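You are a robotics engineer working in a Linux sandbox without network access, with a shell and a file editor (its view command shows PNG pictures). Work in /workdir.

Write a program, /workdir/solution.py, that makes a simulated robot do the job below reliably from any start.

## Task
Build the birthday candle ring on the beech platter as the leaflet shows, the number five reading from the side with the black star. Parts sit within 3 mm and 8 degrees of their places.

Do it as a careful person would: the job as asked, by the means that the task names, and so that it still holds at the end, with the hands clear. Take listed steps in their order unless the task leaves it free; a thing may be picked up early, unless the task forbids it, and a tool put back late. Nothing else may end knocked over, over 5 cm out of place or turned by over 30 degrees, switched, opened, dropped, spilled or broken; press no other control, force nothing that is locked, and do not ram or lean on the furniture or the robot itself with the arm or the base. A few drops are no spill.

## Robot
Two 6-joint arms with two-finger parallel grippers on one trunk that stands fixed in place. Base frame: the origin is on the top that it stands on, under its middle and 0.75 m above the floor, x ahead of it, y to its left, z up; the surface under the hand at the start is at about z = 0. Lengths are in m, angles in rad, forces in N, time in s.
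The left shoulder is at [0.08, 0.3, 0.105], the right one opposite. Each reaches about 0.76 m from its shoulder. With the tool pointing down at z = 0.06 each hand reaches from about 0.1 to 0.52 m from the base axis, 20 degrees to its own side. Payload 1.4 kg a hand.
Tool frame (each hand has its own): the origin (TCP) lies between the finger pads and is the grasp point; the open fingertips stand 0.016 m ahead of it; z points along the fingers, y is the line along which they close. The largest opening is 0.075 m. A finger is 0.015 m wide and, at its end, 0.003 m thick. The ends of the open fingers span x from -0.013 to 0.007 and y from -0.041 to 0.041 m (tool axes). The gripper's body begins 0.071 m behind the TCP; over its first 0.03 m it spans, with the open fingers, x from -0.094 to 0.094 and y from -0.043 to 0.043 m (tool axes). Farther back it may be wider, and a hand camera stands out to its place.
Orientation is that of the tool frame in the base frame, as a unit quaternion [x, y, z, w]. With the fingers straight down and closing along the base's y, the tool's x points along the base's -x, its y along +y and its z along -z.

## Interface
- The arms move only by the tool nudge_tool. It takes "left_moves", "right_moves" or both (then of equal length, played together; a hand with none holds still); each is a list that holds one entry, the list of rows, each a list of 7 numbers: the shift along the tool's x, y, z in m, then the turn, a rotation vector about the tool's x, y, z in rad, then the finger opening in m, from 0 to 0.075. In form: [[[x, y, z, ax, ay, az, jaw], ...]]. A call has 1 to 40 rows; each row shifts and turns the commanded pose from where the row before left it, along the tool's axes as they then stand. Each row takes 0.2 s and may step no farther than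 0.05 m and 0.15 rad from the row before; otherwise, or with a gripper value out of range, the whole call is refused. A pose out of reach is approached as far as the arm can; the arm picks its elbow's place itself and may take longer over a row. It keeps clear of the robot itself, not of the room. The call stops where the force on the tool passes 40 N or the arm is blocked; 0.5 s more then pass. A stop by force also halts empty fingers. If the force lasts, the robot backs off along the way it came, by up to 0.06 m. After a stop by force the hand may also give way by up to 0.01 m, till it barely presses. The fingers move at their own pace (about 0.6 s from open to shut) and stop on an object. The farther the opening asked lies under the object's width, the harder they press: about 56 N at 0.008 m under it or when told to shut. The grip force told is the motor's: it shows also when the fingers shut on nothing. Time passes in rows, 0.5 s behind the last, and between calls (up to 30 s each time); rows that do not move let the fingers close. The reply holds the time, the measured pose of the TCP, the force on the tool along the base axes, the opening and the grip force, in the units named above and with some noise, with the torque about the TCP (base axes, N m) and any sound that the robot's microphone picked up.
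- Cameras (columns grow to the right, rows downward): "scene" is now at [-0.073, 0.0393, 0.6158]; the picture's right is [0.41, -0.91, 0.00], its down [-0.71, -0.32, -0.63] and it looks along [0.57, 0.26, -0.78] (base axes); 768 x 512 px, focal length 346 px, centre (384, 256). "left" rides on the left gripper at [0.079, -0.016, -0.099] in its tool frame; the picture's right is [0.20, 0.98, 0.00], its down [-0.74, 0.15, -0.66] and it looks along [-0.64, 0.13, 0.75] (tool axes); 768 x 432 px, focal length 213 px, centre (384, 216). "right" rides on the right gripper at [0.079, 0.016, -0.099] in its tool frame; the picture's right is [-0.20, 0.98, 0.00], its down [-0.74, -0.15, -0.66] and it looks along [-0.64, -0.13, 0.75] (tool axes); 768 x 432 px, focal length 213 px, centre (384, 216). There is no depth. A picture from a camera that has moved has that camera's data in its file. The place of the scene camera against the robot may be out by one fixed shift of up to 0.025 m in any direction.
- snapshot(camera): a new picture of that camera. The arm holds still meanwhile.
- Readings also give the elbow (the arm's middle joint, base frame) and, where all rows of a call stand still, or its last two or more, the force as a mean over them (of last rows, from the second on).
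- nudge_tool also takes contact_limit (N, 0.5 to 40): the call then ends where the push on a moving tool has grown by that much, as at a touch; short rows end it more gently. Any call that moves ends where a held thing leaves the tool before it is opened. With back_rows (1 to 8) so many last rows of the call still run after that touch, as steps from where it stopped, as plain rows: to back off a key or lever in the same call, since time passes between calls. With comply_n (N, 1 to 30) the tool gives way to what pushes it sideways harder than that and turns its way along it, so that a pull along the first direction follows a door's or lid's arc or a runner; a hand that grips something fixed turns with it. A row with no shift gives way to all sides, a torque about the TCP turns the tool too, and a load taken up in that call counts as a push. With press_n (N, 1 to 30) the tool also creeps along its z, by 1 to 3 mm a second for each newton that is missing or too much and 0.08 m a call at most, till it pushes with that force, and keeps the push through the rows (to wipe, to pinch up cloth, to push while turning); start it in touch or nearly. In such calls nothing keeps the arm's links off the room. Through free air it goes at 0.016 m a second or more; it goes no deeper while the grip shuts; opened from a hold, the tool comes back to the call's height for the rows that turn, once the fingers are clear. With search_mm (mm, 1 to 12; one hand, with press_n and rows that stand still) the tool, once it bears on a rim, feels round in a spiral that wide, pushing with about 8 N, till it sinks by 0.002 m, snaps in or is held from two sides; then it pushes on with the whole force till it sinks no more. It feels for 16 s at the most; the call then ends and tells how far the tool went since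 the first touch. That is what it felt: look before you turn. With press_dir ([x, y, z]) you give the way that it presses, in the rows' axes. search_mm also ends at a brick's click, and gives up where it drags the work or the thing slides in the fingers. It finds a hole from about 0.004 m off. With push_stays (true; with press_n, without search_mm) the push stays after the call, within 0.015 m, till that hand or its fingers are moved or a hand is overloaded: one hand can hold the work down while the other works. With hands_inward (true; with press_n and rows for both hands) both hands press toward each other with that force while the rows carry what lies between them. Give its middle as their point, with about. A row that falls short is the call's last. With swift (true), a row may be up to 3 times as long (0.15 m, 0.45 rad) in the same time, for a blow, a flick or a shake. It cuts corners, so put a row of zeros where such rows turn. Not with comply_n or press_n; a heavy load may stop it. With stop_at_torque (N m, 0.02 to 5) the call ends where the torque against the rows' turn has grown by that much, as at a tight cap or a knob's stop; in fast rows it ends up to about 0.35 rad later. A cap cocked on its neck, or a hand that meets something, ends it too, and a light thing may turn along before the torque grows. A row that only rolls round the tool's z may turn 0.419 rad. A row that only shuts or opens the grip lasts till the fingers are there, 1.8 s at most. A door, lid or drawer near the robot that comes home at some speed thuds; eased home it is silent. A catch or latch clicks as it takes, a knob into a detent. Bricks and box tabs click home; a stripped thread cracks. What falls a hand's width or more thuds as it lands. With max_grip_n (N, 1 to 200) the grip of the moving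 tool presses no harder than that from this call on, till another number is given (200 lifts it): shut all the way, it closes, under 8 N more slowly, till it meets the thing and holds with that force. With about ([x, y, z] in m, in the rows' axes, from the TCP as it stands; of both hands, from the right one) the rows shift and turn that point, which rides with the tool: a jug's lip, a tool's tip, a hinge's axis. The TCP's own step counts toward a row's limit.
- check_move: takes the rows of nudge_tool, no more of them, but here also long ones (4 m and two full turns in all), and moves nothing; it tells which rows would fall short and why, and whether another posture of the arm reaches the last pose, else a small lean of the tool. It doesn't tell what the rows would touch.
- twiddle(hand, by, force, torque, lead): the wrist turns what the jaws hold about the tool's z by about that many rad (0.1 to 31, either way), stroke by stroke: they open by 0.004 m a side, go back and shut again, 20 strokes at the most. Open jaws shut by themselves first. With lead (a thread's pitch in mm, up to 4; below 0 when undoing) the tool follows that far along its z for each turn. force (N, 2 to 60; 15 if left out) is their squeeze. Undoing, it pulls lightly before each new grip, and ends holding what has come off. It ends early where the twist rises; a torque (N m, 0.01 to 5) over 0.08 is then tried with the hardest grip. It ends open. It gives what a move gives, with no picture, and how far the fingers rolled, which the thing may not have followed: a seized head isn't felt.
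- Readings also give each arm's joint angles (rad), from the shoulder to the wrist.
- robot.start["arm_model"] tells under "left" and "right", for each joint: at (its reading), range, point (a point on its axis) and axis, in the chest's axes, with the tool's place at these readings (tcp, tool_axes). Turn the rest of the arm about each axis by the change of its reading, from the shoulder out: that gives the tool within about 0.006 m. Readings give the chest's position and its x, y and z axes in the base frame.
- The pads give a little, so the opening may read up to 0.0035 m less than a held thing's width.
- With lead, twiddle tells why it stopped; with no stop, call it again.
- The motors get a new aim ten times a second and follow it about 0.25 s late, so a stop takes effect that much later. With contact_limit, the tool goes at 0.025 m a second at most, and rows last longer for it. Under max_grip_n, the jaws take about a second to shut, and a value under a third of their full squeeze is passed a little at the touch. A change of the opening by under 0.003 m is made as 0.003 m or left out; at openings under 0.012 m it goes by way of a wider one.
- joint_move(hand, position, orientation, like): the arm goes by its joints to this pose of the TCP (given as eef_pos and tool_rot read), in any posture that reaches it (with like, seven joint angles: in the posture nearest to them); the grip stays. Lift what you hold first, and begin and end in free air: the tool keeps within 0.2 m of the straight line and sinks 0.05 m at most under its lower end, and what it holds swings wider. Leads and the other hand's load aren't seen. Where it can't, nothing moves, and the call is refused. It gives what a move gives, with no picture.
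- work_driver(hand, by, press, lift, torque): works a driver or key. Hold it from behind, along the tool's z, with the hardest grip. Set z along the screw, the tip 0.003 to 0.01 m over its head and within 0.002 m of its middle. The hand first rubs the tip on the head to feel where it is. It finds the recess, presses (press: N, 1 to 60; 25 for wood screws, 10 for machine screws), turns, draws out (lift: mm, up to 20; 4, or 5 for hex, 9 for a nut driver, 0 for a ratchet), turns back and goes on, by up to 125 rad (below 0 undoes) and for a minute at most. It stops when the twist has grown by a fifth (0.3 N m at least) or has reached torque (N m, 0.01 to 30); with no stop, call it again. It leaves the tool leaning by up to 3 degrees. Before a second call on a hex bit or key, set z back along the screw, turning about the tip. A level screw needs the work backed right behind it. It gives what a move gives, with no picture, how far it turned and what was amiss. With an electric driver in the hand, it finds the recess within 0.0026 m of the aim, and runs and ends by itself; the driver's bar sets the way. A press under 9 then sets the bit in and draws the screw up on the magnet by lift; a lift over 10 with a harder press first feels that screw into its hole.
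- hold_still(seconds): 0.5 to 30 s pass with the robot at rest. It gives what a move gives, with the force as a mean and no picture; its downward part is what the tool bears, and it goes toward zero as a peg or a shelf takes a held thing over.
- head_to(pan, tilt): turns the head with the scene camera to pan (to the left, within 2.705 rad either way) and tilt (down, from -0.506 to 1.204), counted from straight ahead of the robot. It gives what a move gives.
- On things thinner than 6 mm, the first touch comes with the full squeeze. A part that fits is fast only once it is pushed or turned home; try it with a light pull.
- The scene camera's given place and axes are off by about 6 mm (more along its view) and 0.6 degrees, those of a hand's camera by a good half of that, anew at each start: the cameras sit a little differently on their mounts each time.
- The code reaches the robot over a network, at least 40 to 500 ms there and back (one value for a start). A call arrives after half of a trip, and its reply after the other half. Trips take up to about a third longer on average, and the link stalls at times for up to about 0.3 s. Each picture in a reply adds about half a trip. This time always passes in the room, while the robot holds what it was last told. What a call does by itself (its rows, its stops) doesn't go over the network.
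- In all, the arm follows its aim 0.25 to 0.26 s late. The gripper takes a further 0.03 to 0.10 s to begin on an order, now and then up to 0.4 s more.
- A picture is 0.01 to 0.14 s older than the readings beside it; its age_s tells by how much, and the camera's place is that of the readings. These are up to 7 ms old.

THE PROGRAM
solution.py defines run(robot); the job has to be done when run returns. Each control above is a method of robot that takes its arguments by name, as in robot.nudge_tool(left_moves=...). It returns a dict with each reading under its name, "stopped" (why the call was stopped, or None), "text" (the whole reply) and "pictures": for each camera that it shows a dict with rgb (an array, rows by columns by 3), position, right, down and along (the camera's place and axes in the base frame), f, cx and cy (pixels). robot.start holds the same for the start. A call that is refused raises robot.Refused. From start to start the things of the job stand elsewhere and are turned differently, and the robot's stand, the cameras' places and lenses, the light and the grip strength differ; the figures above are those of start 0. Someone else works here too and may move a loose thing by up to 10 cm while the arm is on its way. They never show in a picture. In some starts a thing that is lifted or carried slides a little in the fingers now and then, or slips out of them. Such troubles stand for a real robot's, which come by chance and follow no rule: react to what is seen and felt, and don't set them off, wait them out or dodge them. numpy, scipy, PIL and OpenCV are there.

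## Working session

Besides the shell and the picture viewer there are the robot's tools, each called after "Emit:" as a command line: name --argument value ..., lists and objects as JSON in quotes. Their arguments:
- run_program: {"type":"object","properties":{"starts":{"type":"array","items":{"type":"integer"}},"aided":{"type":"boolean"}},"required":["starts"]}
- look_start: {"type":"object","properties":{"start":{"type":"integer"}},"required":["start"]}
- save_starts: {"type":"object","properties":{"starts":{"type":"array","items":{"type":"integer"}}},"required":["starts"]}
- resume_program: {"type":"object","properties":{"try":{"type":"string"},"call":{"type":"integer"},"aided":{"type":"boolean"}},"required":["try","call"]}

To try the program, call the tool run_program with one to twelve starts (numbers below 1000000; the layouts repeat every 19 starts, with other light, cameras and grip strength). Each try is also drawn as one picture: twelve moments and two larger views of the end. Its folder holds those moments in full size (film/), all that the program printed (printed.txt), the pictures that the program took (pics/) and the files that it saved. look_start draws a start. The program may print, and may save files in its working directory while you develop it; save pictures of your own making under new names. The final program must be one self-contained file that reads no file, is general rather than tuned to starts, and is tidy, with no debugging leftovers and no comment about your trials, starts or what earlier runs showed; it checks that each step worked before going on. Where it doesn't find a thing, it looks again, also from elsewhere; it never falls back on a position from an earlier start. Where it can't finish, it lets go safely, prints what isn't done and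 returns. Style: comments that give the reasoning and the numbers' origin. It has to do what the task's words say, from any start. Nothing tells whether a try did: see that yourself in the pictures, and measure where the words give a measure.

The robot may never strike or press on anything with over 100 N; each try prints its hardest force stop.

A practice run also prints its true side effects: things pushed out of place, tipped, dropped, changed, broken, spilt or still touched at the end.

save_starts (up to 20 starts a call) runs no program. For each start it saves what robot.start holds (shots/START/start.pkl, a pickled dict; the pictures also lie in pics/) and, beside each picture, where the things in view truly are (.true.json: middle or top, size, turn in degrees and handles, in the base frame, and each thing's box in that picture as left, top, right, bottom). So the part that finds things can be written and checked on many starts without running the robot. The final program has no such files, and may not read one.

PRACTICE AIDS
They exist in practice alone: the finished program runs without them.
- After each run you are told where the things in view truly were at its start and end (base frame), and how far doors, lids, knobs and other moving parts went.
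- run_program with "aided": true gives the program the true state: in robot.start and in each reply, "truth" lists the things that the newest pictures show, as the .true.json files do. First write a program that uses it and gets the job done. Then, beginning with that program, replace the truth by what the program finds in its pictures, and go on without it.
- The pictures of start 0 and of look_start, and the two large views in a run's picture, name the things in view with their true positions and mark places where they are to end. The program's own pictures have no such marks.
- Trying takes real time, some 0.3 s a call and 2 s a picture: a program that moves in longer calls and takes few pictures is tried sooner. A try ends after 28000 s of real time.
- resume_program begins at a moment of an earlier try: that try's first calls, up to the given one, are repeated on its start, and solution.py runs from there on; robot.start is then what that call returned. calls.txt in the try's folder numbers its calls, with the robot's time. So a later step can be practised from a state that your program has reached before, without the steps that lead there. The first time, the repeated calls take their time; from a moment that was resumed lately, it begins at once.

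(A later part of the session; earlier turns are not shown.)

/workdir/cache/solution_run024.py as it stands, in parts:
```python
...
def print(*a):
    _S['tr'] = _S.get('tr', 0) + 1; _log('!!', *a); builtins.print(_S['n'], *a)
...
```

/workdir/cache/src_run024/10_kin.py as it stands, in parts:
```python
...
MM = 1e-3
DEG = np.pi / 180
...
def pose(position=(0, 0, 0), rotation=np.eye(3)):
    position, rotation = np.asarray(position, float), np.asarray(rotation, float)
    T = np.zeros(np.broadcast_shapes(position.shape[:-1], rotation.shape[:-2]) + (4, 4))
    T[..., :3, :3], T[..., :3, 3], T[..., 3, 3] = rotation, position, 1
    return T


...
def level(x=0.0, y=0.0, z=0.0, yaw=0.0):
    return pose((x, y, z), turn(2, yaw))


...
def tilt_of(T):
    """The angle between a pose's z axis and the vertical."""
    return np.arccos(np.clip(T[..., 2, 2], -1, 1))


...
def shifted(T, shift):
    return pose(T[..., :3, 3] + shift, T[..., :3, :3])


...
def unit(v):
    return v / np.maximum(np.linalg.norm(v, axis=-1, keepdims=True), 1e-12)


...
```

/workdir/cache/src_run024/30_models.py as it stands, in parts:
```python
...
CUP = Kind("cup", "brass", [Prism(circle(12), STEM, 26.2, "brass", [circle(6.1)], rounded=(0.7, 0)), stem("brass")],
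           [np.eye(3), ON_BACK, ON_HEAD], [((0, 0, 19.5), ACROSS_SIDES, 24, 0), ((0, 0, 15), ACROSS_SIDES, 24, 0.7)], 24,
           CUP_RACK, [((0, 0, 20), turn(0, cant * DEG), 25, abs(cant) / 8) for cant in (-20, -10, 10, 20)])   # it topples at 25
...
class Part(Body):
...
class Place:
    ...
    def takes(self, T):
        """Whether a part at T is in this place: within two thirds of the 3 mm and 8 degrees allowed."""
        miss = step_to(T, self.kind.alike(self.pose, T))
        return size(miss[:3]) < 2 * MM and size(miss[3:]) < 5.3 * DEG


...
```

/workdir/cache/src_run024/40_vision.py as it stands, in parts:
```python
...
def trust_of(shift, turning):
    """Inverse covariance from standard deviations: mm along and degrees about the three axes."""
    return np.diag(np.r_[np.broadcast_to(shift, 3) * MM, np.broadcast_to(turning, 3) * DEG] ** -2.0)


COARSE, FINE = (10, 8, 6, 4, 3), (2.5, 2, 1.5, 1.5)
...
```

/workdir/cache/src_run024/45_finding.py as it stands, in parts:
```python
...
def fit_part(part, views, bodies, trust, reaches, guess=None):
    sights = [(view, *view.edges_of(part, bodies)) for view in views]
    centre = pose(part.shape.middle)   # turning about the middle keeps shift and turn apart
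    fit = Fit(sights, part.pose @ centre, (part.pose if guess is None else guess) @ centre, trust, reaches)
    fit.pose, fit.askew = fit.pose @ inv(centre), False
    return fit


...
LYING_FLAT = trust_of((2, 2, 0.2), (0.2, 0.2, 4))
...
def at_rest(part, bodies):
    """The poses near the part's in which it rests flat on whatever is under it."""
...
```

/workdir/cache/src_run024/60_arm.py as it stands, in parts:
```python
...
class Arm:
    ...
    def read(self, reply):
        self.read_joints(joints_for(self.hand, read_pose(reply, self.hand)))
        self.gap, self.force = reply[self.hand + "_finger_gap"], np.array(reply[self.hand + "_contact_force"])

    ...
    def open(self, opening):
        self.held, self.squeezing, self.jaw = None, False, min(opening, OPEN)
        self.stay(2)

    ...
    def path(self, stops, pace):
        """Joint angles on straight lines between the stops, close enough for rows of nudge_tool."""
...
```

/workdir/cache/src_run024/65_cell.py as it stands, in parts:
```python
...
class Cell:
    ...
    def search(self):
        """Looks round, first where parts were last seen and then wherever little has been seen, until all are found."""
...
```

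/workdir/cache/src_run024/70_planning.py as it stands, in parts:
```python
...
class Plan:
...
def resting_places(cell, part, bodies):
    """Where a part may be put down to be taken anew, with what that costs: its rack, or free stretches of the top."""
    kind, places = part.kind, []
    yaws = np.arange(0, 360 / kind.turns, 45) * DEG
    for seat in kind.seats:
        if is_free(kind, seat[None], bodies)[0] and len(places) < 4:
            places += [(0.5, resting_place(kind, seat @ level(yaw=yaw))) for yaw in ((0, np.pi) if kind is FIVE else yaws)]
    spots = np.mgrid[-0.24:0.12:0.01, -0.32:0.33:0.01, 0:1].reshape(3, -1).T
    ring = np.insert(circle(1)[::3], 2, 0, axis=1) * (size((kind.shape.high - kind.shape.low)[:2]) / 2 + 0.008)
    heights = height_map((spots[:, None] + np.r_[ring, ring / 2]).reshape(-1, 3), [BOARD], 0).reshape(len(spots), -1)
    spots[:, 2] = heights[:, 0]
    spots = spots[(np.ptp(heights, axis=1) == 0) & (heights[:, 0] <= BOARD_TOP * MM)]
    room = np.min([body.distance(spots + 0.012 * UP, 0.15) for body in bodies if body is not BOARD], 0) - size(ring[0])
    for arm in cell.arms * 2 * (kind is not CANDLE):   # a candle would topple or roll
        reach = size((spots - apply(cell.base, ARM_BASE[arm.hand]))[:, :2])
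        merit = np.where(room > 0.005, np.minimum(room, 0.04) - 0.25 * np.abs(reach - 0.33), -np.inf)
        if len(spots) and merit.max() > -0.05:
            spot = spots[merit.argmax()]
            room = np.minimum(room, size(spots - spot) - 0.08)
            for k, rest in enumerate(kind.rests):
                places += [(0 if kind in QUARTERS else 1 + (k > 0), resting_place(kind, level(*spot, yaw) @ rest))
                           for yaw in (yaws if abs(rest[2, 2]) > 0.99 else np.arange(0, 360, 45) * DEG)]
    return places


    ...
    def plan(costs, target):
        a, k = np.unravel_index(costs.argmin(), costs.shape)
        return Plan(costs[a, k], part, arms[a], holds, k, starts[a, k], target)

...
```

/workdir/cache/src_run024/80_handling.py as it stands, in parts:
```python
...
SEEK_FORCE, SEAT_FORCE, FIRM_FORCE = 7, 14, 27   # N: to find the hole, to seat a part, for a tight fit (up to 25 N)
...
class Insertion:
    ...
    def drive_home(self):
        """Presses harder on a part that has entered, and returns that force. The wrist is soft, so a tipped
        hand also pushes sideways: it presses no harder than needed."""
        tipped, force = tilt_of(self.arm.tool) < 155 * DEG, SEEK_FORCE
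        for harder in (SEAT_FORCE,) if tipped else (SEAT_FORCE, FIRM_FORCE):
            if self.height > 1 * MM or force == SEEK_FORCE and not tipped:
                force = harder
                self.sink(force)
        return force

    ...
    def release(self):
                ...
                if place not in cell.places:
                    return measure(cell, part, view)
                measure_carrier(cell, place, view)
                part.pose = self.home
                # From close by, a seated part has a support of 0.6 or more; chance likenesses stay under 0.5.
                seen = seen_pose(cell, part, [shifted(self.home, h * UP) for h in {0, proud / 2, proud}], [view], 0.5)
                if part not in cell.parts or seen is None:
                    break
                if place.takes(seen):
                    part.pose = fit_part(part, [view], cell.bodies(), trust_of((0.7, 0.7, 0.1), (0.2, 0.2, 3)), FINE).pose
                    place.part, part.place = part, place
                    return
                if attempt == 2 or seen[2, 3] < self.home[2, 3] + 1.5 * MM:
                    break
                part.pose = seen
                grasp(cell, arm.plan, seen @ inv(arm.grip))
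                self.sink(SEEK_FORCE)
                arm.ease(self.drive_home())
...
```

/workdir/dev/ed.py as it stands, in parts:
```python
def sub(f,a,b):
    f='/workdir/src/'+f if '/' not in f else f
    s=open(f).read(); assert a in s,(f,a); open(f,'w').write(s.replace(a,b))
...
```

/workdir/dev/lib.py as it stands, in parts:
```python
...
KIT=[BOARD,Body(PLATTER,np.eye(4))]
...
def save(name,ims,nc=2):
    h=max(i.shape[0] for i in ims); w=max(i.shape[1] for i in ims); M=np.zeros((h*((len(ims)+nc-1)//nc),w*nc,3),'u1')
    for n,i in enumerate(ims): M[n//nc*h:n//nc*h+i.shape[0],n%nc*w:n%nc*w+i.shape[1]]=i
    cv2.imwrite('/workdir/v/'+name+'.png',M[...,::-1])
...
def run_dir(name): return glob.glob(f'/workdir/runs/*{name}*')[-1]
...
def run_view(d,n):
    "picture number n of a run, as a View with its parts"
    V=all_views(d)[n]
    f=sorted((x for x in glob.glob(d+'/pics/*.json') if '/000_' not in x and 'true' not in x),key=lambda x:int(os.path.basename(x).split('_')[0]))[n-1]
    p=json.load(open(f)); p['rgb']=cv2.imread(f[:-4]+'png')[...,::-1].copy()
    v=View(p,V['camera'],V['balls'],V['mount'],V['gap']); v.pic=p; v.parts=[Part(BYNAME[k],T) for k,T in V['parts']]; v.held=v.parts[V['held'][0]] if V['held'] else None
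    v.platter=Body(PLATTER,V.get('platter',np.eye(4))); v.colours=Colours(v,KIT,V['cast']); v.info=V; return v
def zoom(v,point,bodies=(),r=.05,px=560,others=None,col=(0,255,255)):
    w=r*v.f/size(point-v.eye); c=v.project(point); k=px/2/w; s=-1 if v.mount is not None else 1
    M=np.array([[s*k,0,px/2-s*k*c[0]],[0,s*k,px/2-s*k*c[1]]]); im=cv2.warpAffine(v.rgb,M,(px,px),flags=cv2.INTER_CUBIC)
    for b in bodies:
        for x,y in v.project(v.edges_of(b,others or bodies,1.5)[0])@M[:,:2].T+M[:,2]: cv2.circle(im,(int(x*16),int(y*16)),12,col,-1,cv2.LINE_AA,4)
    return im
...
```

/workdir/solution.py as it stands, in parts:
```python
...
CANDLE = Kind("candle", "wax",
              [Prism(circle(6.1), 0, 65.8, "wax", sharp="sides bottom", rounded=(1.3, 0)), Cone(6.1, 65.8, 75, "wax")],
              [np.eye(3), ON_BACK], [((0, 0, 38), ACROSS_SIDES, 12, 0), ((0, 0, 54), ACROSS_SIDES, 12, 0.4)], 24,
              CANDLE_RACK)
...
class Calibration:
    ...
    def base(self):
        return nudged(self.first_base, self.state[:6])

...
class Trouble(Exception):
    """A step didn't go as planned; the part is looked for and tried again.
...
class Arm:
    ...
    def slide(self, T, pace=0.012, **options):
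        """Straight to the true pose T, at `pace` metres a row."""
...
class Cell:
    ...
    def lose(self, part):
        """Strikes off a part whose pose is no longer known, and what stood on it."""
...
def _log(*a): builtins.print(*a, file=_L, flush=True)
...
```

View /workdir/v/z.png

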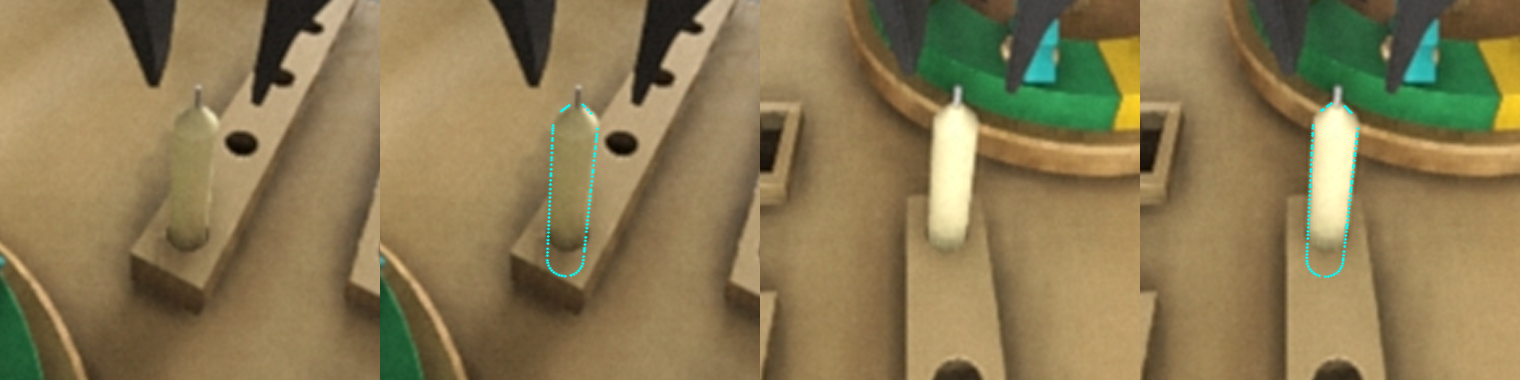

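```bash
cd /workdir && python3 - <<'E'
import sys; sys.path.insert(0,'dev')
from ed import *
sub('80_handling.py','''                if place.takes(seen):
                    part.pose = fit_part''','''                if not proud:   # one picture tells distance only to about 2 mm; within that, the touch is believed
                    sight = unit(seen[:3, 3] - view.eye)
                    seen = shifted(seen, sight * np.clip((self.home - seen)[:3, 3] @ sight, -2 * MM, 2 * MM))
                if place.takes(seen):
                    part.pose = fit_part''')
sub('80_handling.py','''hand also pushes sideways: it presses no harder than needed."""''','''hand also pushes sideways, which may slide the platter: it presses no harder than needed."""''')
sub('80_handling.py',"if self.height > 1 * MM or force == SEEK_FORCE and not tipped:","if self.height > (2 if tipped else 1) * MM or force == SEEK_FORCE and not tipped:")
E
grep -v "^   c[0-9]\|  look c\|easure_carrier" runs/024_start197/log.txt | awk '/TAKE cup/{c++} c>=3' | sed -e 's/sup \(.\{0,40\}\).* n \([0-9]*\) at/sup \1 n \2 at/' | cut -c1-175 | awk '/TAKE flower/{exit} {print}' | grep -v "PUSH off\|RIM"
```

```text
TAKE cup [181.5 -50.9  11.9] -> top left cost 9.8 tooltilt 23 spot [ 0.   0.  11.5] grip [ 0.   0.  19.5] cpu 130
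LOSE cup [181.5 -50.9  12. ] None
  easure cup [0. 0. 0.] [0. 0. 0.] sup  n 0 at [194.2 -54.2  12. ] tilt 90.0
!! cup at 67.5 degrees: the cup isn't where it was
SEARCH ['cup']
  found cup [165.6 -14.5  11.9] tilt 90 yaw 176 sup 0.60 paint 0.83 None
  still missing [] leaflet [201.6 -43.3] dish [ 107.5 -569.5] cpu 6
TAKE cup [165.6 -14.5  11.9] -> top left cost 10.3 tooltilt 22 spot [ 0.   0.  11.5] grip [ 0.   0.  19.5] cpu 188
  easure cup [ 2.8 -0.9 -4.1] [-1.  -6.6  1.1] sup 0.76 0.77 0.61 0.59 0.73 0.78 0.60 0.58  n 120 at [155.5 -13.4   7.8] tilt 83.3
  STAND   cup [ 2.3 -1.5  0.8] [0.1 2.1 0.3] sup 0.52 0.72 n 47 at [157.7 -14.9   8.6] tilt 85.4
PUT top [ 70.  166.9  23. ] rim 23.0
  air   cup [0.1 0.  0. ] [-0.  0. -0.] sup 0.55 0.55 n 106 at [ 70.  165.8  50.9] tilt 90.2
  air   cup [-0. -0.  0.] [ 0. -0.  0.] sup 0.48 0.48 n 106 at [ 69.3 167.8  24.8] tilt 89.9
  PUSHED True off(tool x,y) 1.11 1.17 h -1.7 rot [ 0.3  0.4 -0. ]
RELEASE held-home [-1.2  1.1 -1.7] [ 0.3  0.4 -0. ]
  easure cup [-0.7 -3.4 -0. ] [-0.1 -0.   0.6] sup 0.69 0.73 0.69 0.71 0.71 0.78 0.69 0.72  n 135 at [ 69.3 163.5  23. ] tilt 90.1
TAKE cup [ 69.1 176.6  23. ] -> cup at 67.5 degrees left cost 3.9 tooltilt 38 spot [ 1.   0.  13.5] grip [ 0.   0.  19.5] cpu 195
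  easure cup [-0.2 -0.8  0. ] [ 0.1 -0.  -1.1] sup 0.75 0.74 0.71 0.72 0.75 0.74 0.71 0.71  n 83 at [ 69.1 162.7  23. ] tilt 90.0
  STAND   cup [-0.4  0.  -0.1] [ 0.4 -0.1 -0.1] sup 0.58 0.58 n 96 at [ 68.7 162.7  22.9] tilt 89.6
PUT cup at 67.5 degrees [32.  76.7 37.2] rim 47.2
  air   cup [-0.  0.  0.] [0. 0. 0.] sup 0.68 0.68 n 100 at [32.  77.5 65. ] tilt 0.5
  air   cup [-0.  -0.   0.1] [0. 0. 0.] sup 0.69 0.69 n 99 at [31.4 76.6 50.2] tilt 0.1
  PUSHED True off(tool x,y) 2.18 -0.37 h -1.1 rot [-0.3 -0.7  0.2]
RELEASE held-home [ 1.7 -1.4 -1.1] [-0.3 -0.7  0.2]
  seated cup True sup 0.68 0.56 n 114 [ 0.1 -0.1  0.3] [-0.5  0.   0. ]
TAKE cup [-188.4  179.2   11.9] -> top right cost 12.2 tooltilt 15 spot [ 1.   0.  13.5] grip [ 0.  0. 15.] cpu 209
  easure cup [-0.2 -0.7  0.1] [ 0.  -0.  -1.3] sup 0.84 0.85 0.82 0.82 0.85 0.85 0.82 0.82  n 112 at [-175.5  178.7   12. ] tilt 90.1
  STAND   cup [ 0.  -0.3 -0. ] [-0.2 -0.1 -0.4] sup 0.81 0.81 n 147 at [-175.4  178.3   12. ] tilt 90.2
PUT top [-190.     3.1   12. ] rim 12.0
  air   cup [-0.2 -4.4  9.8] [42.8 -0.4 -0.3] sup 0.16 0.69 n 116 at [-189.6    2.8   50.7] tilt 133.7
!! cup at -67.5 degrees: the cup can't be put down as it is held
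PUT top [-190.   -10.    26.2] rim 26.2
  air   cup [-0.  0.  0.] [-0.  -0.1 -0. ] sup 0.65 0.65 n 117 at [-191.5  -11.1   49. ] tilt 179.6
  air   cup [-0.  0.  0.] [-0.   0.1  0. ] sup 0.60 0.60 n 116 at [-190.9  -10.8   28.1] tilt 179.7
  PUSHED True off(tool x,y) 9.19 0.06 h 1.3 rot [ 3.2 -0.6  0.7]
RELEASE held-home [-0.2  9.2  1.3] [ 3.2 -0.6  0.7]
  easure cup [ 0.8 13.9  0. ] [ 0.  -0.  -6.4] sup 0.40 0.73 0.73 0.71 0.69 0.74 0.72 0.73  n 115 at [-189.2    3.9   26.2] tilt 180.0
TAKE cup [-189.2    3.9   13.1] -> top left cost 27.0 tooltilt 0 spot [ 0.   0.  11.5] grip [ 0.  0. 15.] cpu 266
  easure cup [ 2.  -3.8 -2.6] [ 4.5  2.1 -2.2] sup 0.61 0.69 0.49 0.52 0.63 0.72 0.53 0.51  n 121 at [-187.2    0.2   23.6] tilt 175.1
  STAND   cup [1.2 1.  0. ] [-0.2  0.   0.3] sup 0.61 0.61 n 104 at [-186.     1.1   23.6] tilt 175.3
PUT top [ 70.  310.   37.2] rim 37.2
  air   cup [ 0.7 -2.6  0.5] [ 6.3  1.6 -0. ] sup 0.56 0.73 n 100 at [ 68.5 308.4  66.6] tilt 173.4
  air   cup [-0. -0.  0.] [0. 0. 0.] sup 0.76 0.76 n 102 at [ 71.3 311.7  60.4] tilt 179.1
  air   cup [-0.  0.  0.] [ 0.  0. -0.] sup 0.76 0.76 n 102 at [ 70.2 310.1  37.8] tilt 179.8
  PUSHED True off(tool x,y) -0.37 0.28 h -1.1 rot [-0.1  0.2 -0.1]
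RELEASE held-home [-0.4  0.3 -1.1] [-0.1  0.2 -0.1]
LOSE cup [ 70.  310.   24.1] None
  easure cup [0. 0. 0.] [0. 0. 0.] sup 0.67 0.70 0.41 0.43 0.63 0.62 0.41 0.41  n 121 at [ 70.  310.   37.2] tilt 180.0
LOSE cup [ 70.  310.   24.1] None
!! cup at -67.5 degrees: the cup isn't where it was
SEARCH ['cup']
  found cup [ 68.7 309.7  24.7] tilt 176 yaw 180 sup 0.74 paint 0.73 None
  still missing [] leaflet [201.6 -43.3] dish [ 107.5 -569.5] cpu 6
TAKE cup [-178.9  331.2   13. ] -> top left cost 7.2 tooltilt 25 spot [ 0.   0.  11.5] grip [ 0.  0. 20.] cpu 388
  easure cup [ 0.3 -0.8  0.1] [-0.  -0.  -0.9] sup 0.81 0.86 0.74 0.70 0.79 0.85 0.74 0.70  n 93 at [-178.6  330.4   -0.1] tilt 0.0
  STAND   cup [ 0.3  0.3 -0. ] [0.1 0.1 0.2] sup 0.39 0.39 n 123 at [-178.4  330.7   -0.1] tilt 0.1
PUT top [ 70. 180.  11.] rim 11.0
  air   cup [-0.  0.  0.] [ 0.  0. -0.] sup 0.33 0.33 n 123 at [ 66.6 181.6  36.4] tilt 0.4
  air   cup [0. 0. 0.] [ 0. -0.  0.] sup 0.29 0.29 n 123 at [ 69.6 179.3  12. ] tilt 0.2
  PUSHED True off(tool x,y) -3.36 -0.41 h -0.4 rot [-1.1 -0.5 -0.2]
RELEASE held-home [ 0.5 -3.4 -0.4] [-1.1 -0.5 -0.2]
LOSE cup [ 70.  180.   24.1] None
  easure cup [0. 0. 0.] [0. 0. 0.] sup 0.20 0.21 0.18 0.18 0.18 0.20 0.17 0.17  n 95 at [ 70. 180.  11.] tilt 0.0
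LOSE cup [ 70.  180.   24.1] None
!! cup at -67.5 degrees: the cup isn't where it was
SEARCH ['cup']
  found cup [ 74.5 177.1  24.2] tilt 0 yaw -5 sup 0.77 paint 0.73 None
  still missing [] leaflet [201.6 -43.3] dish [ 107.5 -569.5] cpu 6
TAKE cup [ 74.5 177.1  24.2] -> cup at -67.5 degrees left cost 0.6 tooltilt 0 spot [ 0.   0.  11.5] grip [ 0.   0.  19.5] cpu 400
  easure cup [ 0.3 -0.1 -0.1] [ 0.1  0.  -0.4] sup 0.75 0.75 0.74 0.74 0.75 0.75 0.74 0.75  n 100 at [ 74.8 176.9  11. ] tilt 0.0
  STAND   cup [-0.9 -0.1  0. ] [0.2 0.2 0.1] sup 0.80 0.80 n 116 at [ 73.9 176.8  11. ] tilt 0.3
PUT cup at -67.5 degrees [ 31.4 -76.9  37.3] rim 47.3
  air   cup [ 0.  -0.1  0. ] [ 0.  -0.1  0. ] sup 0.66 0.66 n 118 at [ 30.1 -74.4  64.6] tilt 0.2
  air   cup [-0.  0.  0.] [ 0. -0. -0.] sup 0.59 0.59 n 119 at [ 32.3 -76.8  49.6] tilt 0.3
  air   cup [-0. -0.  0.] [ 0. -0.  0.] sup 0.62 0.62 n 119 at [ 31.7 -77.2  47.7] tilt 0.2
  PUSHED True off(tool x,y) -1.57 -0.18 h -1.4 rot [-0.4 -0.8 -0. ]
RELEASE held-home [ 1.5  0.6 -1.4] [-0.4 -0.8 -0. ]
  seated cup True sup 0.88 0.60 n 117 [ 0.1 -0.2  0. ] [ 0.  -0.5 -0. ]
LOSE cup [ 68.7 309.7  24.7] None
!! cup at -157.5 degrees: the hands can't get at the cup
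SEARCH ['cup']
  found cup [ 69.4 310.2  24.1] tilt 180 yaw -173 sup 0.65 paint 0.79 None
  still missing [] leaflet [201.6 -43.3] dish [ 107.5 -569.5] cpu 6
TAKE cup [ 69.4 310.2  24.1] -> top left cost 18.6 tooltilt 53 spot [ 1.   0.  13.5] grip [ 0.  0. 15.] cpu 775
  easure cup [ 1.  -0.1 -0.1] [-0.  -0.  -0.2] sup 0.74 0.73 0.70 0.69 0.70 0.75 0.70 0.70  n 125 at [ 70.4 310.1  37.2] tilt 179.9
  STAND   cup [ 0.3 -0.4  0.2] [0.2 0.1 0.1] sup 0.61 0.61 n 103 at [ 70.7 309.7  37.3] tilt 179.8
PUT top [ 70.  296.9  23. ] rim 23.0
  air   cup [ 0.1 -0.1 -0. ] [0. 0. 0.] sup 0.66 0.66 n 99 at [ 70.3 295.2  47.5] tilt 90.6
  air   cup [-0. -0.  0.] [-0. -0. -0.] sup 0.62 0.62 n 101 at [ 69.3 296.8  24.2] tilt 90.0
  PUSHED True off(tool x,y) -4.57 -0.55 h -3.7 rot [ 2.3  0.2 -0.3]
RELEASE held-home [-0.5  4.6 -3.7] [ 2.3  0.2 -0.3]
  easure cup [-4.9  4.9  0. ] [ 0.   0.1 -1.1] sup 0.25 0.52 0.40 0.46 0.69 0.68 0.63 0.61  n 82 at [ 65.1 301.8  23. ] tilt 90.0
TAKE cup [ 65.4 314.9  23. ] -> top left cost 9.4 tooltilt 8 spot [ 0.   0.  11.5] grip [ 0.   0.  19.5] cpu 789
  easure cup [ 0.4  0.3 -0.1] [-0.   0.2  0.5] sup 0.76 0.79 0.76 0.77 0.71 0.79 0.76 0.77  n 105 at [ 65.5 302.2  23. ] tilt 90.0
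  STAND   cup [ 0.5 -0.3 -0.1] [ 0.1  0.1 -0.3] sup 0.76 0.76 n 130 at [ 66.  301.8  22.9] tilt 89.9
PUT top [ 70.  323.1  23. ] rim 23.0
  air   cup [ 0.1  0.  -0. ] [-0. -0. -0.] sup 0.77 0.77 n 126 at [ 70.7 322.6  48.6] tilt 90.4
  air   cup [ 0. -0. -0.] [-0. -0. -0.] sup 0.75 0.75 n 125 at [ 69.8 323.1  24.3] tilt 89.9
  PUSHED True off(tool x,y) -1.32 -0.12 h -0.4 rot [-0.7 -0.1  0.3]
RELEASE held-home [ 0.1 -1.3 -0.4] [-0.7 -0.1  0.3]
  easure cup [ 0.4 -0.1 -0.1] [ 0.  -0.   0.2] sup 0.75 0.78 0.73 0.74 0.73 0.79 0.73 0.73  n 111 at [ 70.4 323.   22.9] tilt 90.0
TAKE cup [ 70.4 309.9  23. ] -> cup at -157.5 degrees left cost 3.8 tooltilt 38 spot [ 1.   0.  13.5] grip [ 0.   0.  19.5] cpu 791
  easure cup [-0.1 -0.1  0.1] [0.  0.1 0. ] sup 0.81 0.81 0.78 0.79 0.82 0.81 0.78 0.80  n 84 at [ 70.3 322.9  23. ] tilt 90.0
  STAND   cup [-1.1  0.4 -0.2] [-0.5 -0.2  0.3] sup 0.64 0.64 n 86 at [ 69.2 323.2  22.9] tilt 89.5
PUT cup at -157.5 degrees [-76.5 -31.7  37.2] rim 47.2
  air   cup [-1.1  1.5  1. ] [-1.4 -0.7 -0. ] sup 0.34 0.52 n 95 at [-78.  -27.   63.7] tilt 1.0
  air   cup [ 0.  0. -0.] [-0. -0.  0.] sup 0.51 0.51 n 105 at [-76.7 -32.8  61.8] tilt 0.5
  air   cup [-0. -0.  0.] [-0.  0.  0.] sup 0.40 0.40 n 106 at [-75.3 -32.2  48.9] tilt 0.1
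  air   cup [ 0. -0. -0.] [-0. -0.  0.] sup 0.47 0.47 n 107 at [-75.8 -32.5  49.2] tilt 0.3
  air   cup [ 0. -0. -0.] [-0. -0. -0.] sup 0.44 0.44 n 107 at [-75.7 -32.5  49.3] tilt 0.4
  STAND   cup [0. 0. 0.] [0. 0. 0.] sup 0.09 n 104 at [-72.9 -36.6  47.2] tilt 1.7
  PUSHED False off(tool x,y) 5.73 0.83 h 10.1 rot [-1.3 -0.8  0.1]
  air   cup [-2.3  3.8  0.7] [9.2 5.3 0. ] sup 0.15 0.49 n 101 at [-78.  -24.8  64.1] tilt 10.9
  air   cup [ 0.  -0.  -0.1] [-0.  -0.1 -0. ] sup 0.66 0.66 n 92 at [-75.1 -32.1  61.6] tilt 0.2
  air   cup [-0.1 -0.1  0. ] [-0.  0.  0.] sup 0.52 0.52 n 93 at [-74.7 -31.8  49.5] tilt 0.2
  air   cup [ 0.1  0.  -0. ] [-0. -0. -0.] sup 0.52 0.52 n 93 at [-76.  -31.8  49.5] tilt 0.4
  air   cup [-0.  -0.   0.1] [-0.  0. -0.] sup 0.54 0.54 n 93 at [-76.9 -30.9  48.5] tilt 0.3
  PUSHED True off(tool x,y) 3.39 -1.12 h -1.2 rot [-0.9 -0.2 -0.1]
RELEASE held-home [ 0.7 -3.5 -1.2] [-0.9 -0.2 -0.1]
  seated cup True sup 0.69 0.58 n 70 [-0.1 -0.4  0.2] [-0.8 -1.4  0. ]
```

```bash
cd /workdir && for f in runs/022_start121 runs/022_start95 runs/022_start102 runs/024_start207 runs/024_start190 runs/019_start102 runs/013_start57; do echo == $f; grep -B4 -A12 "has slipped out" $f/log.txt | grep -E "^   c[0-9].*(foot|left the)|slipped|found|LOSE" | cut -c1-190; done
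```

```text
== runs/022_start121
   c46 t134 l rows1  tool[47.8 71.1 83.3] foot[55.7 55.8 53.8] gap32.7 F[-3.7  2.7 -3.1]  
   c47 t135 l rows1  tool[47.8 71.8 82.7] foot[55.7 56.4 53.3] gap32.7 F[ 2.  -2.3  1.1]  
   c48 t136 l rows4 {'contact_limit': 10} tool[47.7 72.7 72. ] foot[55.6 57.5 42.5] gap0.0 F[ 0.  -0.5  2. ] stopped in row 4 (left hand): the held thing left the tool; the commanded pose is
LOSE red quarter [53.9 55.7 51.5] None
!! red quarter: the red quarter has slipped out
  found red quarter [47.7 49.1 42.2] tilt 5 yaw 37 sup 0.87 paint 0.94 None
   c630 t1116 l rows5  tool[ 86.  303.3  56.6] foot[ 71.7 317.6  45.4] gap0.0 F[-1.2 -0.7 -2.9] stopped in row 5 (left hand): the held thing left the tool; the commanded pose is now the meas
LOSE cup [ 80.9 308.2  45.3] None
!! cup at 67.5 degrees: the cup has slipped out
  found cup [ 82.1 307.7  23. ] tilt 90 yaw -50 sup 0.73 paint 0.92 None
== runs/022_start95
   c195 t306 l rows5  tool[ 199.  -185.2   84.1] foot[ 143.7 -184.7   32.1] gap29.9 F[-7.3  6.1 -2.6]  
   c197 t308 l rows31  tool[ 210.  -137.   103.7] foot[ 154.1 -131.    52.7] gap0.0 F[-0.3 -0.1  0. ] stopped in row 5 (left hand): the held thing left the tool; the commanded pose is now th
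LOSE five [ 186.8 -134.4   73.5] None
!! five: the five has slipped out
  found five [ 144.5 -184.    15.8] tilt 73 yaw 180 sup 0.77 paint 0.92 None
== runs/022_start102
   c450 t779 l rows5  tool[ 86.4 308.4  54.9] foot[ 86.2 292.2  47.4] gap22.8 F[ 0.2  0.4 -3.9]  
   c452 t781 l rows36  tool[ 77.7 302.8  79.3] foot[ 74.2 287.   71.8] gap0.0 F[0.  0.4 1.2] stopped in row 5 (left hand): the held thing left the tool; the commanded pose is now the measure
LOSE cup [ 77.  299.8  71.5] None
!! cup at -67.5 degrees: the cup has slipped out
  found cup [ 84.6 315.6  23. ] tilt 90 yaw 94 sup 0.72 paint 0.83 None
== runs/024_start207
   c151 t260 l rows5  tool[ 22.5 231.9  53.5] foot[ 15.9 235.7  32.7] gap27.4 F[ 0.   0.1 -2.5]  
LOSE green quarter [ 13.6 235.6  41.7] None
!! green quarter: the green quarter has slipped out
  found green quarter [ 13.5 235.5  20.1] tilt 0 yaw 0 sup 0.91 paint 0.92 None
== runs/024_start190
   c451 t828 l rows5  tool[ 57.5 311.8  63. ] foot[ 56.5 311.4  32.8] gap0.0 F[-0.3 -0.1 -1.6] stopped in row 5 (left hand): the held thing left the tool; the commanded pose is now the measu
LOSE cup [ 56.6 311.5  45.9] None
!! cup at -157.5 degrees: the cup has slipped out
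  found cup [ 57.3 310.1  24.3] tilt 0 yaw 7 sup 0.78 paint 0.70 None
== runs/019_start102
   c280 t429 l rows5  tool[-151.1  239.8   67.8] foot[-154.8  237.9   34.9] gap0.0 F[-0.9 -1.1 -2.1] stopped in row 5 (left hand): the held thing left the tool; the commanded pose is now the
LOSE cup [-154.7  237.9   48. ] None
!! cup at -22.5 degrees: the cup has slipped out
  found cup [-154.   237.4   24.1] tilt 0 yaw -1 sup 0.85 paint 0.86 None
== runs/013_start57
   c46 t135 l rows5  tool[  12.3 -262.3   56.6] foot[   5.3 -264.6   34.1] gap34.2 F[-4.6  7.3 -2.6]  
   c47 t137 l rows19  tool[  60.7 -172.2   74.2] foot[  54.2 -176.2   51.8] gap0.0 F[-0.9 -0.3  0.1] stopped in row 6 (left hand): the held thing left the tool; the commanded pose is now the
LOSE red quarter [  52.  -176.9   60.8] None
!! red quarter: the red quarter has slipped out
  found red quarter [  35.8 -213.2   20. ] tilt 0 yaw 7 sup 0.90 paint 0.78 None
```

```bash
cd /workdir && grep -B3 "^LOSE cup \[ 70.  310." runs/024_start197/log.txt | grep "look" | head -1 | cut -c1-80; cat > dev/h3.py <<'E'
exec(open('/workdir/dev/lib.py').read())
import re
d=run_dir('024_start197'); L=open(d+'/log.txt').read().split('\n'); i=[k for k,l in enumerate(L) if l.startswith('LOSE cup [ 70.  310.')][0]
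n=int(re.search(r' p(\d+)',L[i-1])[1]); v=run_view(d,n); T=level(.07,.31,.011)@CUP.rests[2]; B=KIT+v.parts
p=Part(CUP,T); a=fit_part(p,[v],B,trust_of((5,5,2),(3,3,10)),(3,2.5)); p.pose=a.pose; b=fit_part(p,[v],B,trust_of((3,3,2),(4,4,5)),FINE)
print(b.support,b.pose[:3,3]*1e3,tilt_of(b.pose)/DEG); ims=[zoom(v,p.middle,[],r=.03,px=380),zoom(v,p.middle,[Part(CUP,b.pose)],r=.03,px=380)]
for R in (FINE[1:],(4,3)+FINE[1:]):
    f=fit_part(Part(CUP,at_rest(Part(CUP,b.pose),B)[0]),[v],B,LYING_FLAT,R); print(f.support,f.pose[:3,3]*1e3,tilt_of(f.pose)/DEG); ims.append(zoom(v,p.middle,[Part(CUP,f.pose)],r=.03,px=380))
save('z',ims,4)
E
python3 dev/h3.py
```

```text
  look c430 p87 sup0.74 n247 blur1.41 trim [-0.6 -0.5  0.9] [ 0.1 -0.1  0.1] cpu
0.6998385401618084 [ 71.5  311.67  31.74] 173.3614027576282
0.4056013389555475 [ 69.88 310.63  37.18] 179.98035461518856
0.43042179938446495 [ 69.74 310.76  37.2 ] 179.98177958231324
```

View /workdir/v/z.png

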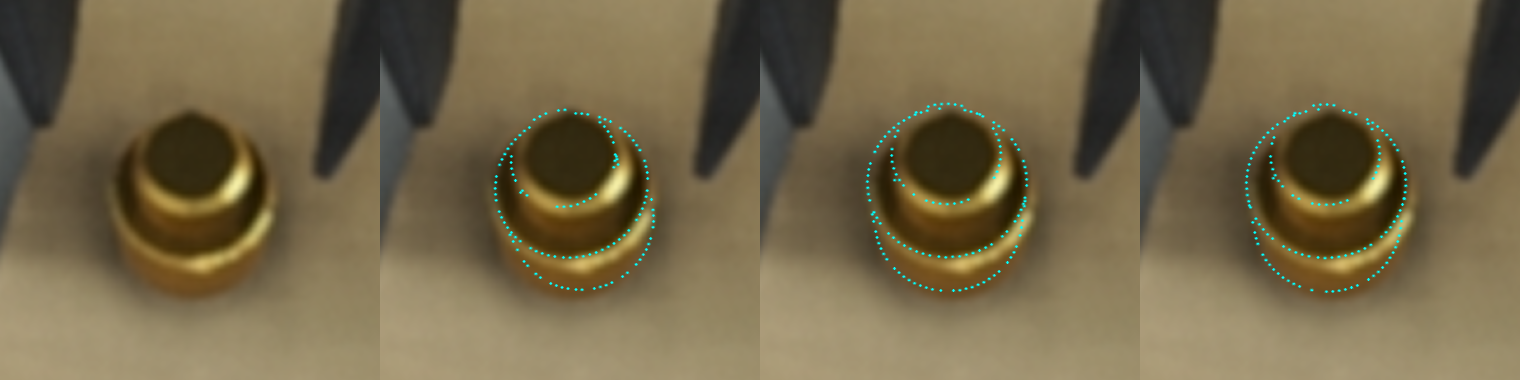

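```bash
cd /workdir && python3 - <<'E'
import sys; sys.path.insert(0,'dev')
from ed import *
sub('70_planning.py','''    for arm in cell.arms * 2 * (kind is not CANDLE):   # a candle would topple or roll
''','''    for arm in cell.arms * 2:
''')
sub('70_planning.py','''            for k, rest in enumerate(kind.rests):
                places +=''','''            for k, rest in list(enumerate(kind.rests))[kind is CANDLE:]:   # a candle would topple if it stood free
                places +=''')
E
cat > dev/drop.py <<'E'


# ---- development only: lets parts fall, to try the recovery ----
_take2 = take; _dropped = {}; _rng = None
_WANT = {'flower': 1, 'tree': 1, 'heart': 1, 'candle': 3}
_S['tr'] = -25
def take(cell, plan):
    global _rng
    _take2(cell, plan); arm, part = plan.arm, plan.part; name = part.kind.name
    _rng = _rng or np.random.default_rng(int(cell.base[1, 3] * 1e6) % 1000)
    if plan.place in cell.places and plan.place not in _dropped and sum(p.kind is part.kind for p in _dropped) < _WANT.get(name, 0):
        _dropped[plan.place] = 1; a = _rng.uniform(0, 6.3); r = _rng.uniform(0.003, 0.015)
        arm.slide(shifted(arm.tool, np.array([r * np.cos(a), r * np.sin(a), _rng.uniform(0.005, 0.03)])))
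        _log('DROP', name, part.pose[:3, 3] * 1e3); arm.open(0.04); cell.lose(part); raise Trouble('dropped')
E
sh dev/build.sh; sed -i 's/_S\[.n.\] > 1500/_S["n"] > 1400/' solution.py; cat dev/drop.py >> solution.py
```

```text
2429 solution.py
```

Emit:
run_program --starts '[193,195,196]'

```text
start 193: the program ran to its end; ended at 3182 s after 1402 calls; force stops 0; side effects: none; picture: runs/025_start193/film.png
truly, at the start (base frame, m): beech platter middle [0.3, 0.345, 0.026], turned -90.0 degrees; red ring quarter middle [0.313, 0.11, 0.02], turned -90.0 degrees; yellow ring quarter middle [0.393, 0.58, 0.02], turned -90.0 degrees; green ring quarter middle [0.313, 0.58, 0.02], turned -90.0 degrees; blue ring quarter middle [0.393, 0.11, 0.02], turned -90.0 degrees; candle cup middle [0.19, 0.663, 0.024], turned -90.0 degrees; birthday candle middle [0.234, 0.205, 0.047], turned -90.0 degrees; candle cup middle [0.117, 0.461, 0.012], turned 90.0 degrees; birthday candle middle [0.234, 0.161, 0.047], turned -90.0 degrees; candle cup middle [0.463, 0.376, 0.012], turned 89.0 degrees; birthday candle middle [0.234, 0.117, 0.047], turned -90.0 degrees; candle cup middle [0.163, 0.562, 0.024], turned 75.0 degrees; birthday candle middle [0.234, 0.073, 0.047], turned -90.0 degrees; candle cup middle [0.138, 0.716, 0.012], turned -173.0 degrees; birthday candle middle [0.234, 0.029, 0.047], turned -90.0 degrees; heart figure middle [0.371, 0.209, 0.034], turned 175.0 degrees
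truly, at the end (base frame, m): beech platter middle [0.301, 0.345, 0.026], turned -90.0 degrees; red ring quarter middle [0.353, 0.397, 0.038], turned -45.0 degrees; yellow ring quarter middle [0.353, 0.293, 0.038], turned -135.0 degrees; green ring quarter middle [0.249, 0.292, 0.038], turned 135.0 degrees; blue ring quarter middle [0.248, 0.397, 0.038], turned 45.0 degrees; candle cup middle [0.377, 0.313, 0.05], turned 0.0 degrees; birthday candle middle [0.331, 0.422, 0.085], turned 60.0 degrees; candle cup middle [0.332, 0.422, 0.05], turned 170.0 degrees; birthday candle middle [0.377, 0.313, 0.085], turned -29.0 degrees; candle cup middle [0.333, 0.269, 0.05], turned -115.0 degrees; birthday candle middle [0.231, 0.148, 0.033], turned -176.0 degrees; candle cup middle [0.377, 0.377, 0.05], turned 15.0 degrees; birthday candle middle [0.377, 0.377, 0.085], turned -29.0 degrees; birthday candle middle [0.333, 0.269, 0.085], turned 149.0 degrees; heart figure middle [0.268, 0.421, 0.06], turned -90.0 degrees; tree figure middle [0.269, 0.267, 0.064], turned -90.0 degrees
442 flower at 157.5 degrees: dropped
486 tree at -112.5 degrees: dropped
1087 heart at 112.5 degrees: dropped
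1141 candle in the cup at 22.5 degrees: dropped
1203 candle in the cup at -22.5 degrees: dropped
1281 candle in the cup at 67.5 degrees: dropped
 in slide
    return self.send(straight(tool_pose(self.hand, self.q), tool_pose(self.hand, goal), pace, 0.08)[1:], **options)
           ~~~~~~~~~^^^^^^^^^^^^^^^^^^^^^^^^^^^^^^^^^^^^^^^^^^^^^^^^^^^^^^^^^^^^^^^^^^^^^^^^^^^^^^^^^^^^^^^^^^^^^^^
  File "solution.py", line 1300, in send
    reply = self.cell.call("nudge_tool", **{self.hand + "_moves": [rows[k:k + 40]]}, **options)
  File "solution.py", line 2322, in _c
    if _S["n"] > 1400 or _S.get('tr', 0) > 12: raise RuntimeError('dev abort')
                                               ^^^^^^^^^^^^^^^^^^^^^^^^^^^^^^^
RuntimeError: dev abort

calls 1402 pics 389 time 3181.4 cpu 686

start 195: the program ran to its end; ended at 1296 s after 613 calls; force stops 0; side effects: none; picture: runs/025_start195/film.png
truly, at the start (base frame, m): beech platter middle [0.3, 0.445, 0.026], turned -90.0 degrees; red ring quarter middle [0.313, 0.21, 0.02], turned -90.0 degrees; yellow ring quarter middle [0.393, 0.68, 0.02], turned -90.0 degrees; green ring quarter middle [0.313, 0.68, 0.02], turned -90.0 degrees; blue ring quarter middle [0.393, 0.21, 0.02], turned -90.0 degrees; candle cup middle [0.095, 0.594, 0.013], turned -60.0 degrees; birthday candle middle [0.234, 0.305, 0.047], turned -90.0 degrees; candle cup middle [0.112, 0.772, 0.013], turned 139.0 degrees; birthday candle middle [0.234, 0.261, 0.047], turned -90.0 degrees; candle cup middle [0.106, 0.628, 0.012], turned -89.0 degrees; birthday candle middle [0.234, 0.217, 0.047], turned -90.0 degrees; candle cup middle [0.155, 0.595, 0.024], turned -96.0 degrees; birthday candle middle [0.234, 0.173, 0.047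], turned -90.0 degrees; candle cup middle [0.108, 0.691, 0.012], turned -89.0 degrees; birthday candle middle [0.234, 0.129, 0.047], turned -90.0 degrees; heart figure middle [0.168, 0.275, 0.034], turned -90.0 degrees
truly, at the end (base frame, m): beech platter middle [0.3, 0.445, 0.026], turned -90.0 degrees; red ring quarter middle [0.352, 0.497, 0.038], turned -45.0 degrees; yellow ring quarter middle [0.352, 0.393, 0.038], turned -135.0 degrees; green ring quarter middle [0.249, 0.393, 0.038], turned 135.0 degrees; blue ring quarter middle [0.248, 0.497, 0.038], turned 46.0 degrees; candle cup middle [0.376, 0.414, 0.05], turned -120.0 degrees; birthday candle middle [0.234, 0.305, 0.047], turned -90.0 degrees; candle cup middle [0.331, 0.521, 0.05], turned 136.0 degrees; birthday candle middle [0.234, 0.261, 0.047], turned -90.0 degrees; candle cup middle [0.224, 0.413, 0.05], turned 4.0 degrees; birthday candle middle [0.234, 0.217, 0.047], turned -90.0 degrees; candle cup middle [0.376, 0.477, 0.05], turned 172.0 degrees; birthday candle middle [0.234, 0.173, 0.047], turned -90.0 degrees; candle cup middle [0.331, 0.369, 0.05], turned 119.0 degrees; birthday candle middle [0.234, 0.129, 0.047], turned -90.0 degrees; heart figure middle [0.168, 0.275, 0.034], turned -90.0 degrees
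377 flower at 157.5 degrees: dropped
417 flower at 157.5 degrees: there is no free way for the left arm
451 flower at 157.5 degrees: there is no free way for the left arm
529 tree at -112.5 degrees: dropped
540 tree at -112.5 degrees: the hands can't get at the tree
550 tree at -112.5 degrees: the hands can't get at the tree
560 tree at -112.5 degrees: the hands can't get at the tree
570 tree at -112.5 degrees: the hands can't get at the tree
580 tree at -112.5 degrees: the hands can't get at the tree
590 tree at -112.5 degrees: the hands can't get at the tree
600 tree at -112.5 degrees: the hands can't get at the tree
613 not done: tree at -112.5 degrees, heart at 112.5 degrees, candle in the cup at 22.5 degrees, candle in the cup at -22.5 degrees, candle in the cup at 67.5 degrees, candle in the cup at -67.5 degrees, candle in the cup at -157.5 degrees
calls 613 pics 144 time 1295.8 cpu 502

start 196: the program ran to its end; ended at 997 s after 559 calls; force stops 0; side effects: none; picture: runs/025_start196/film.png
truly, at the start (base frame, m): beech platter middle [0.32, 0.355, 0.026], turned -92.0 degrees; red ring quarter middle [0.325, 0.12, 0.02], turned -92.0 degrees; yellow ring quarter middle [0.42, 0.587, 0.02], turned -92.0 degrees; green ring quarter middle [0.341, 0.59, 0.02], turned -92.0 degrees; blue ring quarter middle [0.448, 0.083, 0.02], turned 1.0 degrees; candle cup middle [0.195, 0.723, 0.012], turned -2.0 degrees; birthday candle middle [0.25, 0.218, 0.047], turned -92.0 degrees; candle cup middle [0.099, 0.5, 0.013], turned 31.0 degrees; birthday candle middle [0.249, 0.174, 0.047], turned -92.0 degrees; candle cup middle [0.173, 0.62, 0.024], turned -115.0 degrees; birthday candle middle [0.247, 0.13, 0.047], turned -92.0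 degrees; candle cup middle [0.188, 0.502, 0.024], turned 73.0 degrees; birthday candle middle [0.246, 0.086, 0.047], turned -92.0 degrees; candle cup middle [0.214, 0.461, 0.024], turned -92.0 degrees; birthday candle middle [0.244, 0.042, 0.047], turned -92.0 degrees; heart figure middle [0.183, 0.19, 0.034], turned -92.0 degrees
truly, at the end (base frame, m): beech platter middle [0.321, 0.355, 0.026], turned -92.0 degrees; red ring quarter middle [0.374, 0.405, 0.038], turned -47.0 degrees; yellow ring quarter middle [0.371, 0.301, 0.038], turned -137.0 degrees; green ring quarter middle [0.267, 0.305, 0.038], turned 134.0 degrees; blue ring quarter middle [0.27, 0.409, 0.038], turned 44.0 degrees; candle cup middle [0.243, 0.325, 0.05], turned -161.0 degrees; birthday candle middle [0.25, 0.217, 0.047], turned -92.0 degrees; candle cup middle [0.355, 0.43, 0.05], turned 29.0 degrees; birthday candle middle [0.249, 0.174, 0.047], turned -92.0 degrees; candle cup middle [0.396, 0.321, 0.05], turned 84.0 degrees; birthday candle middle [0.247, 0.13, 0.047], turned -92.0 degrees; candle cup middle [0.398, 0.384, 0.05], turned -91.0 degrees; birthday candle middle [0.246, 0.086, 0.047], turned -92.0 degrees; candle cup middle [0.349, 0.277, 0.05], turned -153.0 degrees; birthday candle middle [0.244, 0.042, 0.047], turned -92.0 degrees; heart figure middle [0.213, 0.2, 0.021], turned -18.0 degrees
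376 flower at 157.5 degrees: dropped
427 tree at -112.5 degrees: dropped
474 heart at 112.5 degrees: dropped
486 heart at 112.5 degrees: the hands can't get at the heart
497 heart at 112.5 degrees: the hands can't get at the heart
507 heart at 112.5 degrees: the hands can't get at the heart
517 heart at 112.5 degrees: the hands can't get at the heart
527 heart at 112.5 degrees: the hands can't get at the heart
537 heart at 112.5 degrees: the hands can't get at the heart
547 heart at 112.5 degrees: the hands can't get at the heart
559 not done: heart at 112.5 degrees, candle in the cup at 22.5 degrees, candle in the cup at -22.5 degrees, candle in the cup at 67.5 degrees, candle in the cup at -67.5 degrees, candle in the cup at -157.5 degrees
calls 559 pics 135 time 996.7 cpu 181
```

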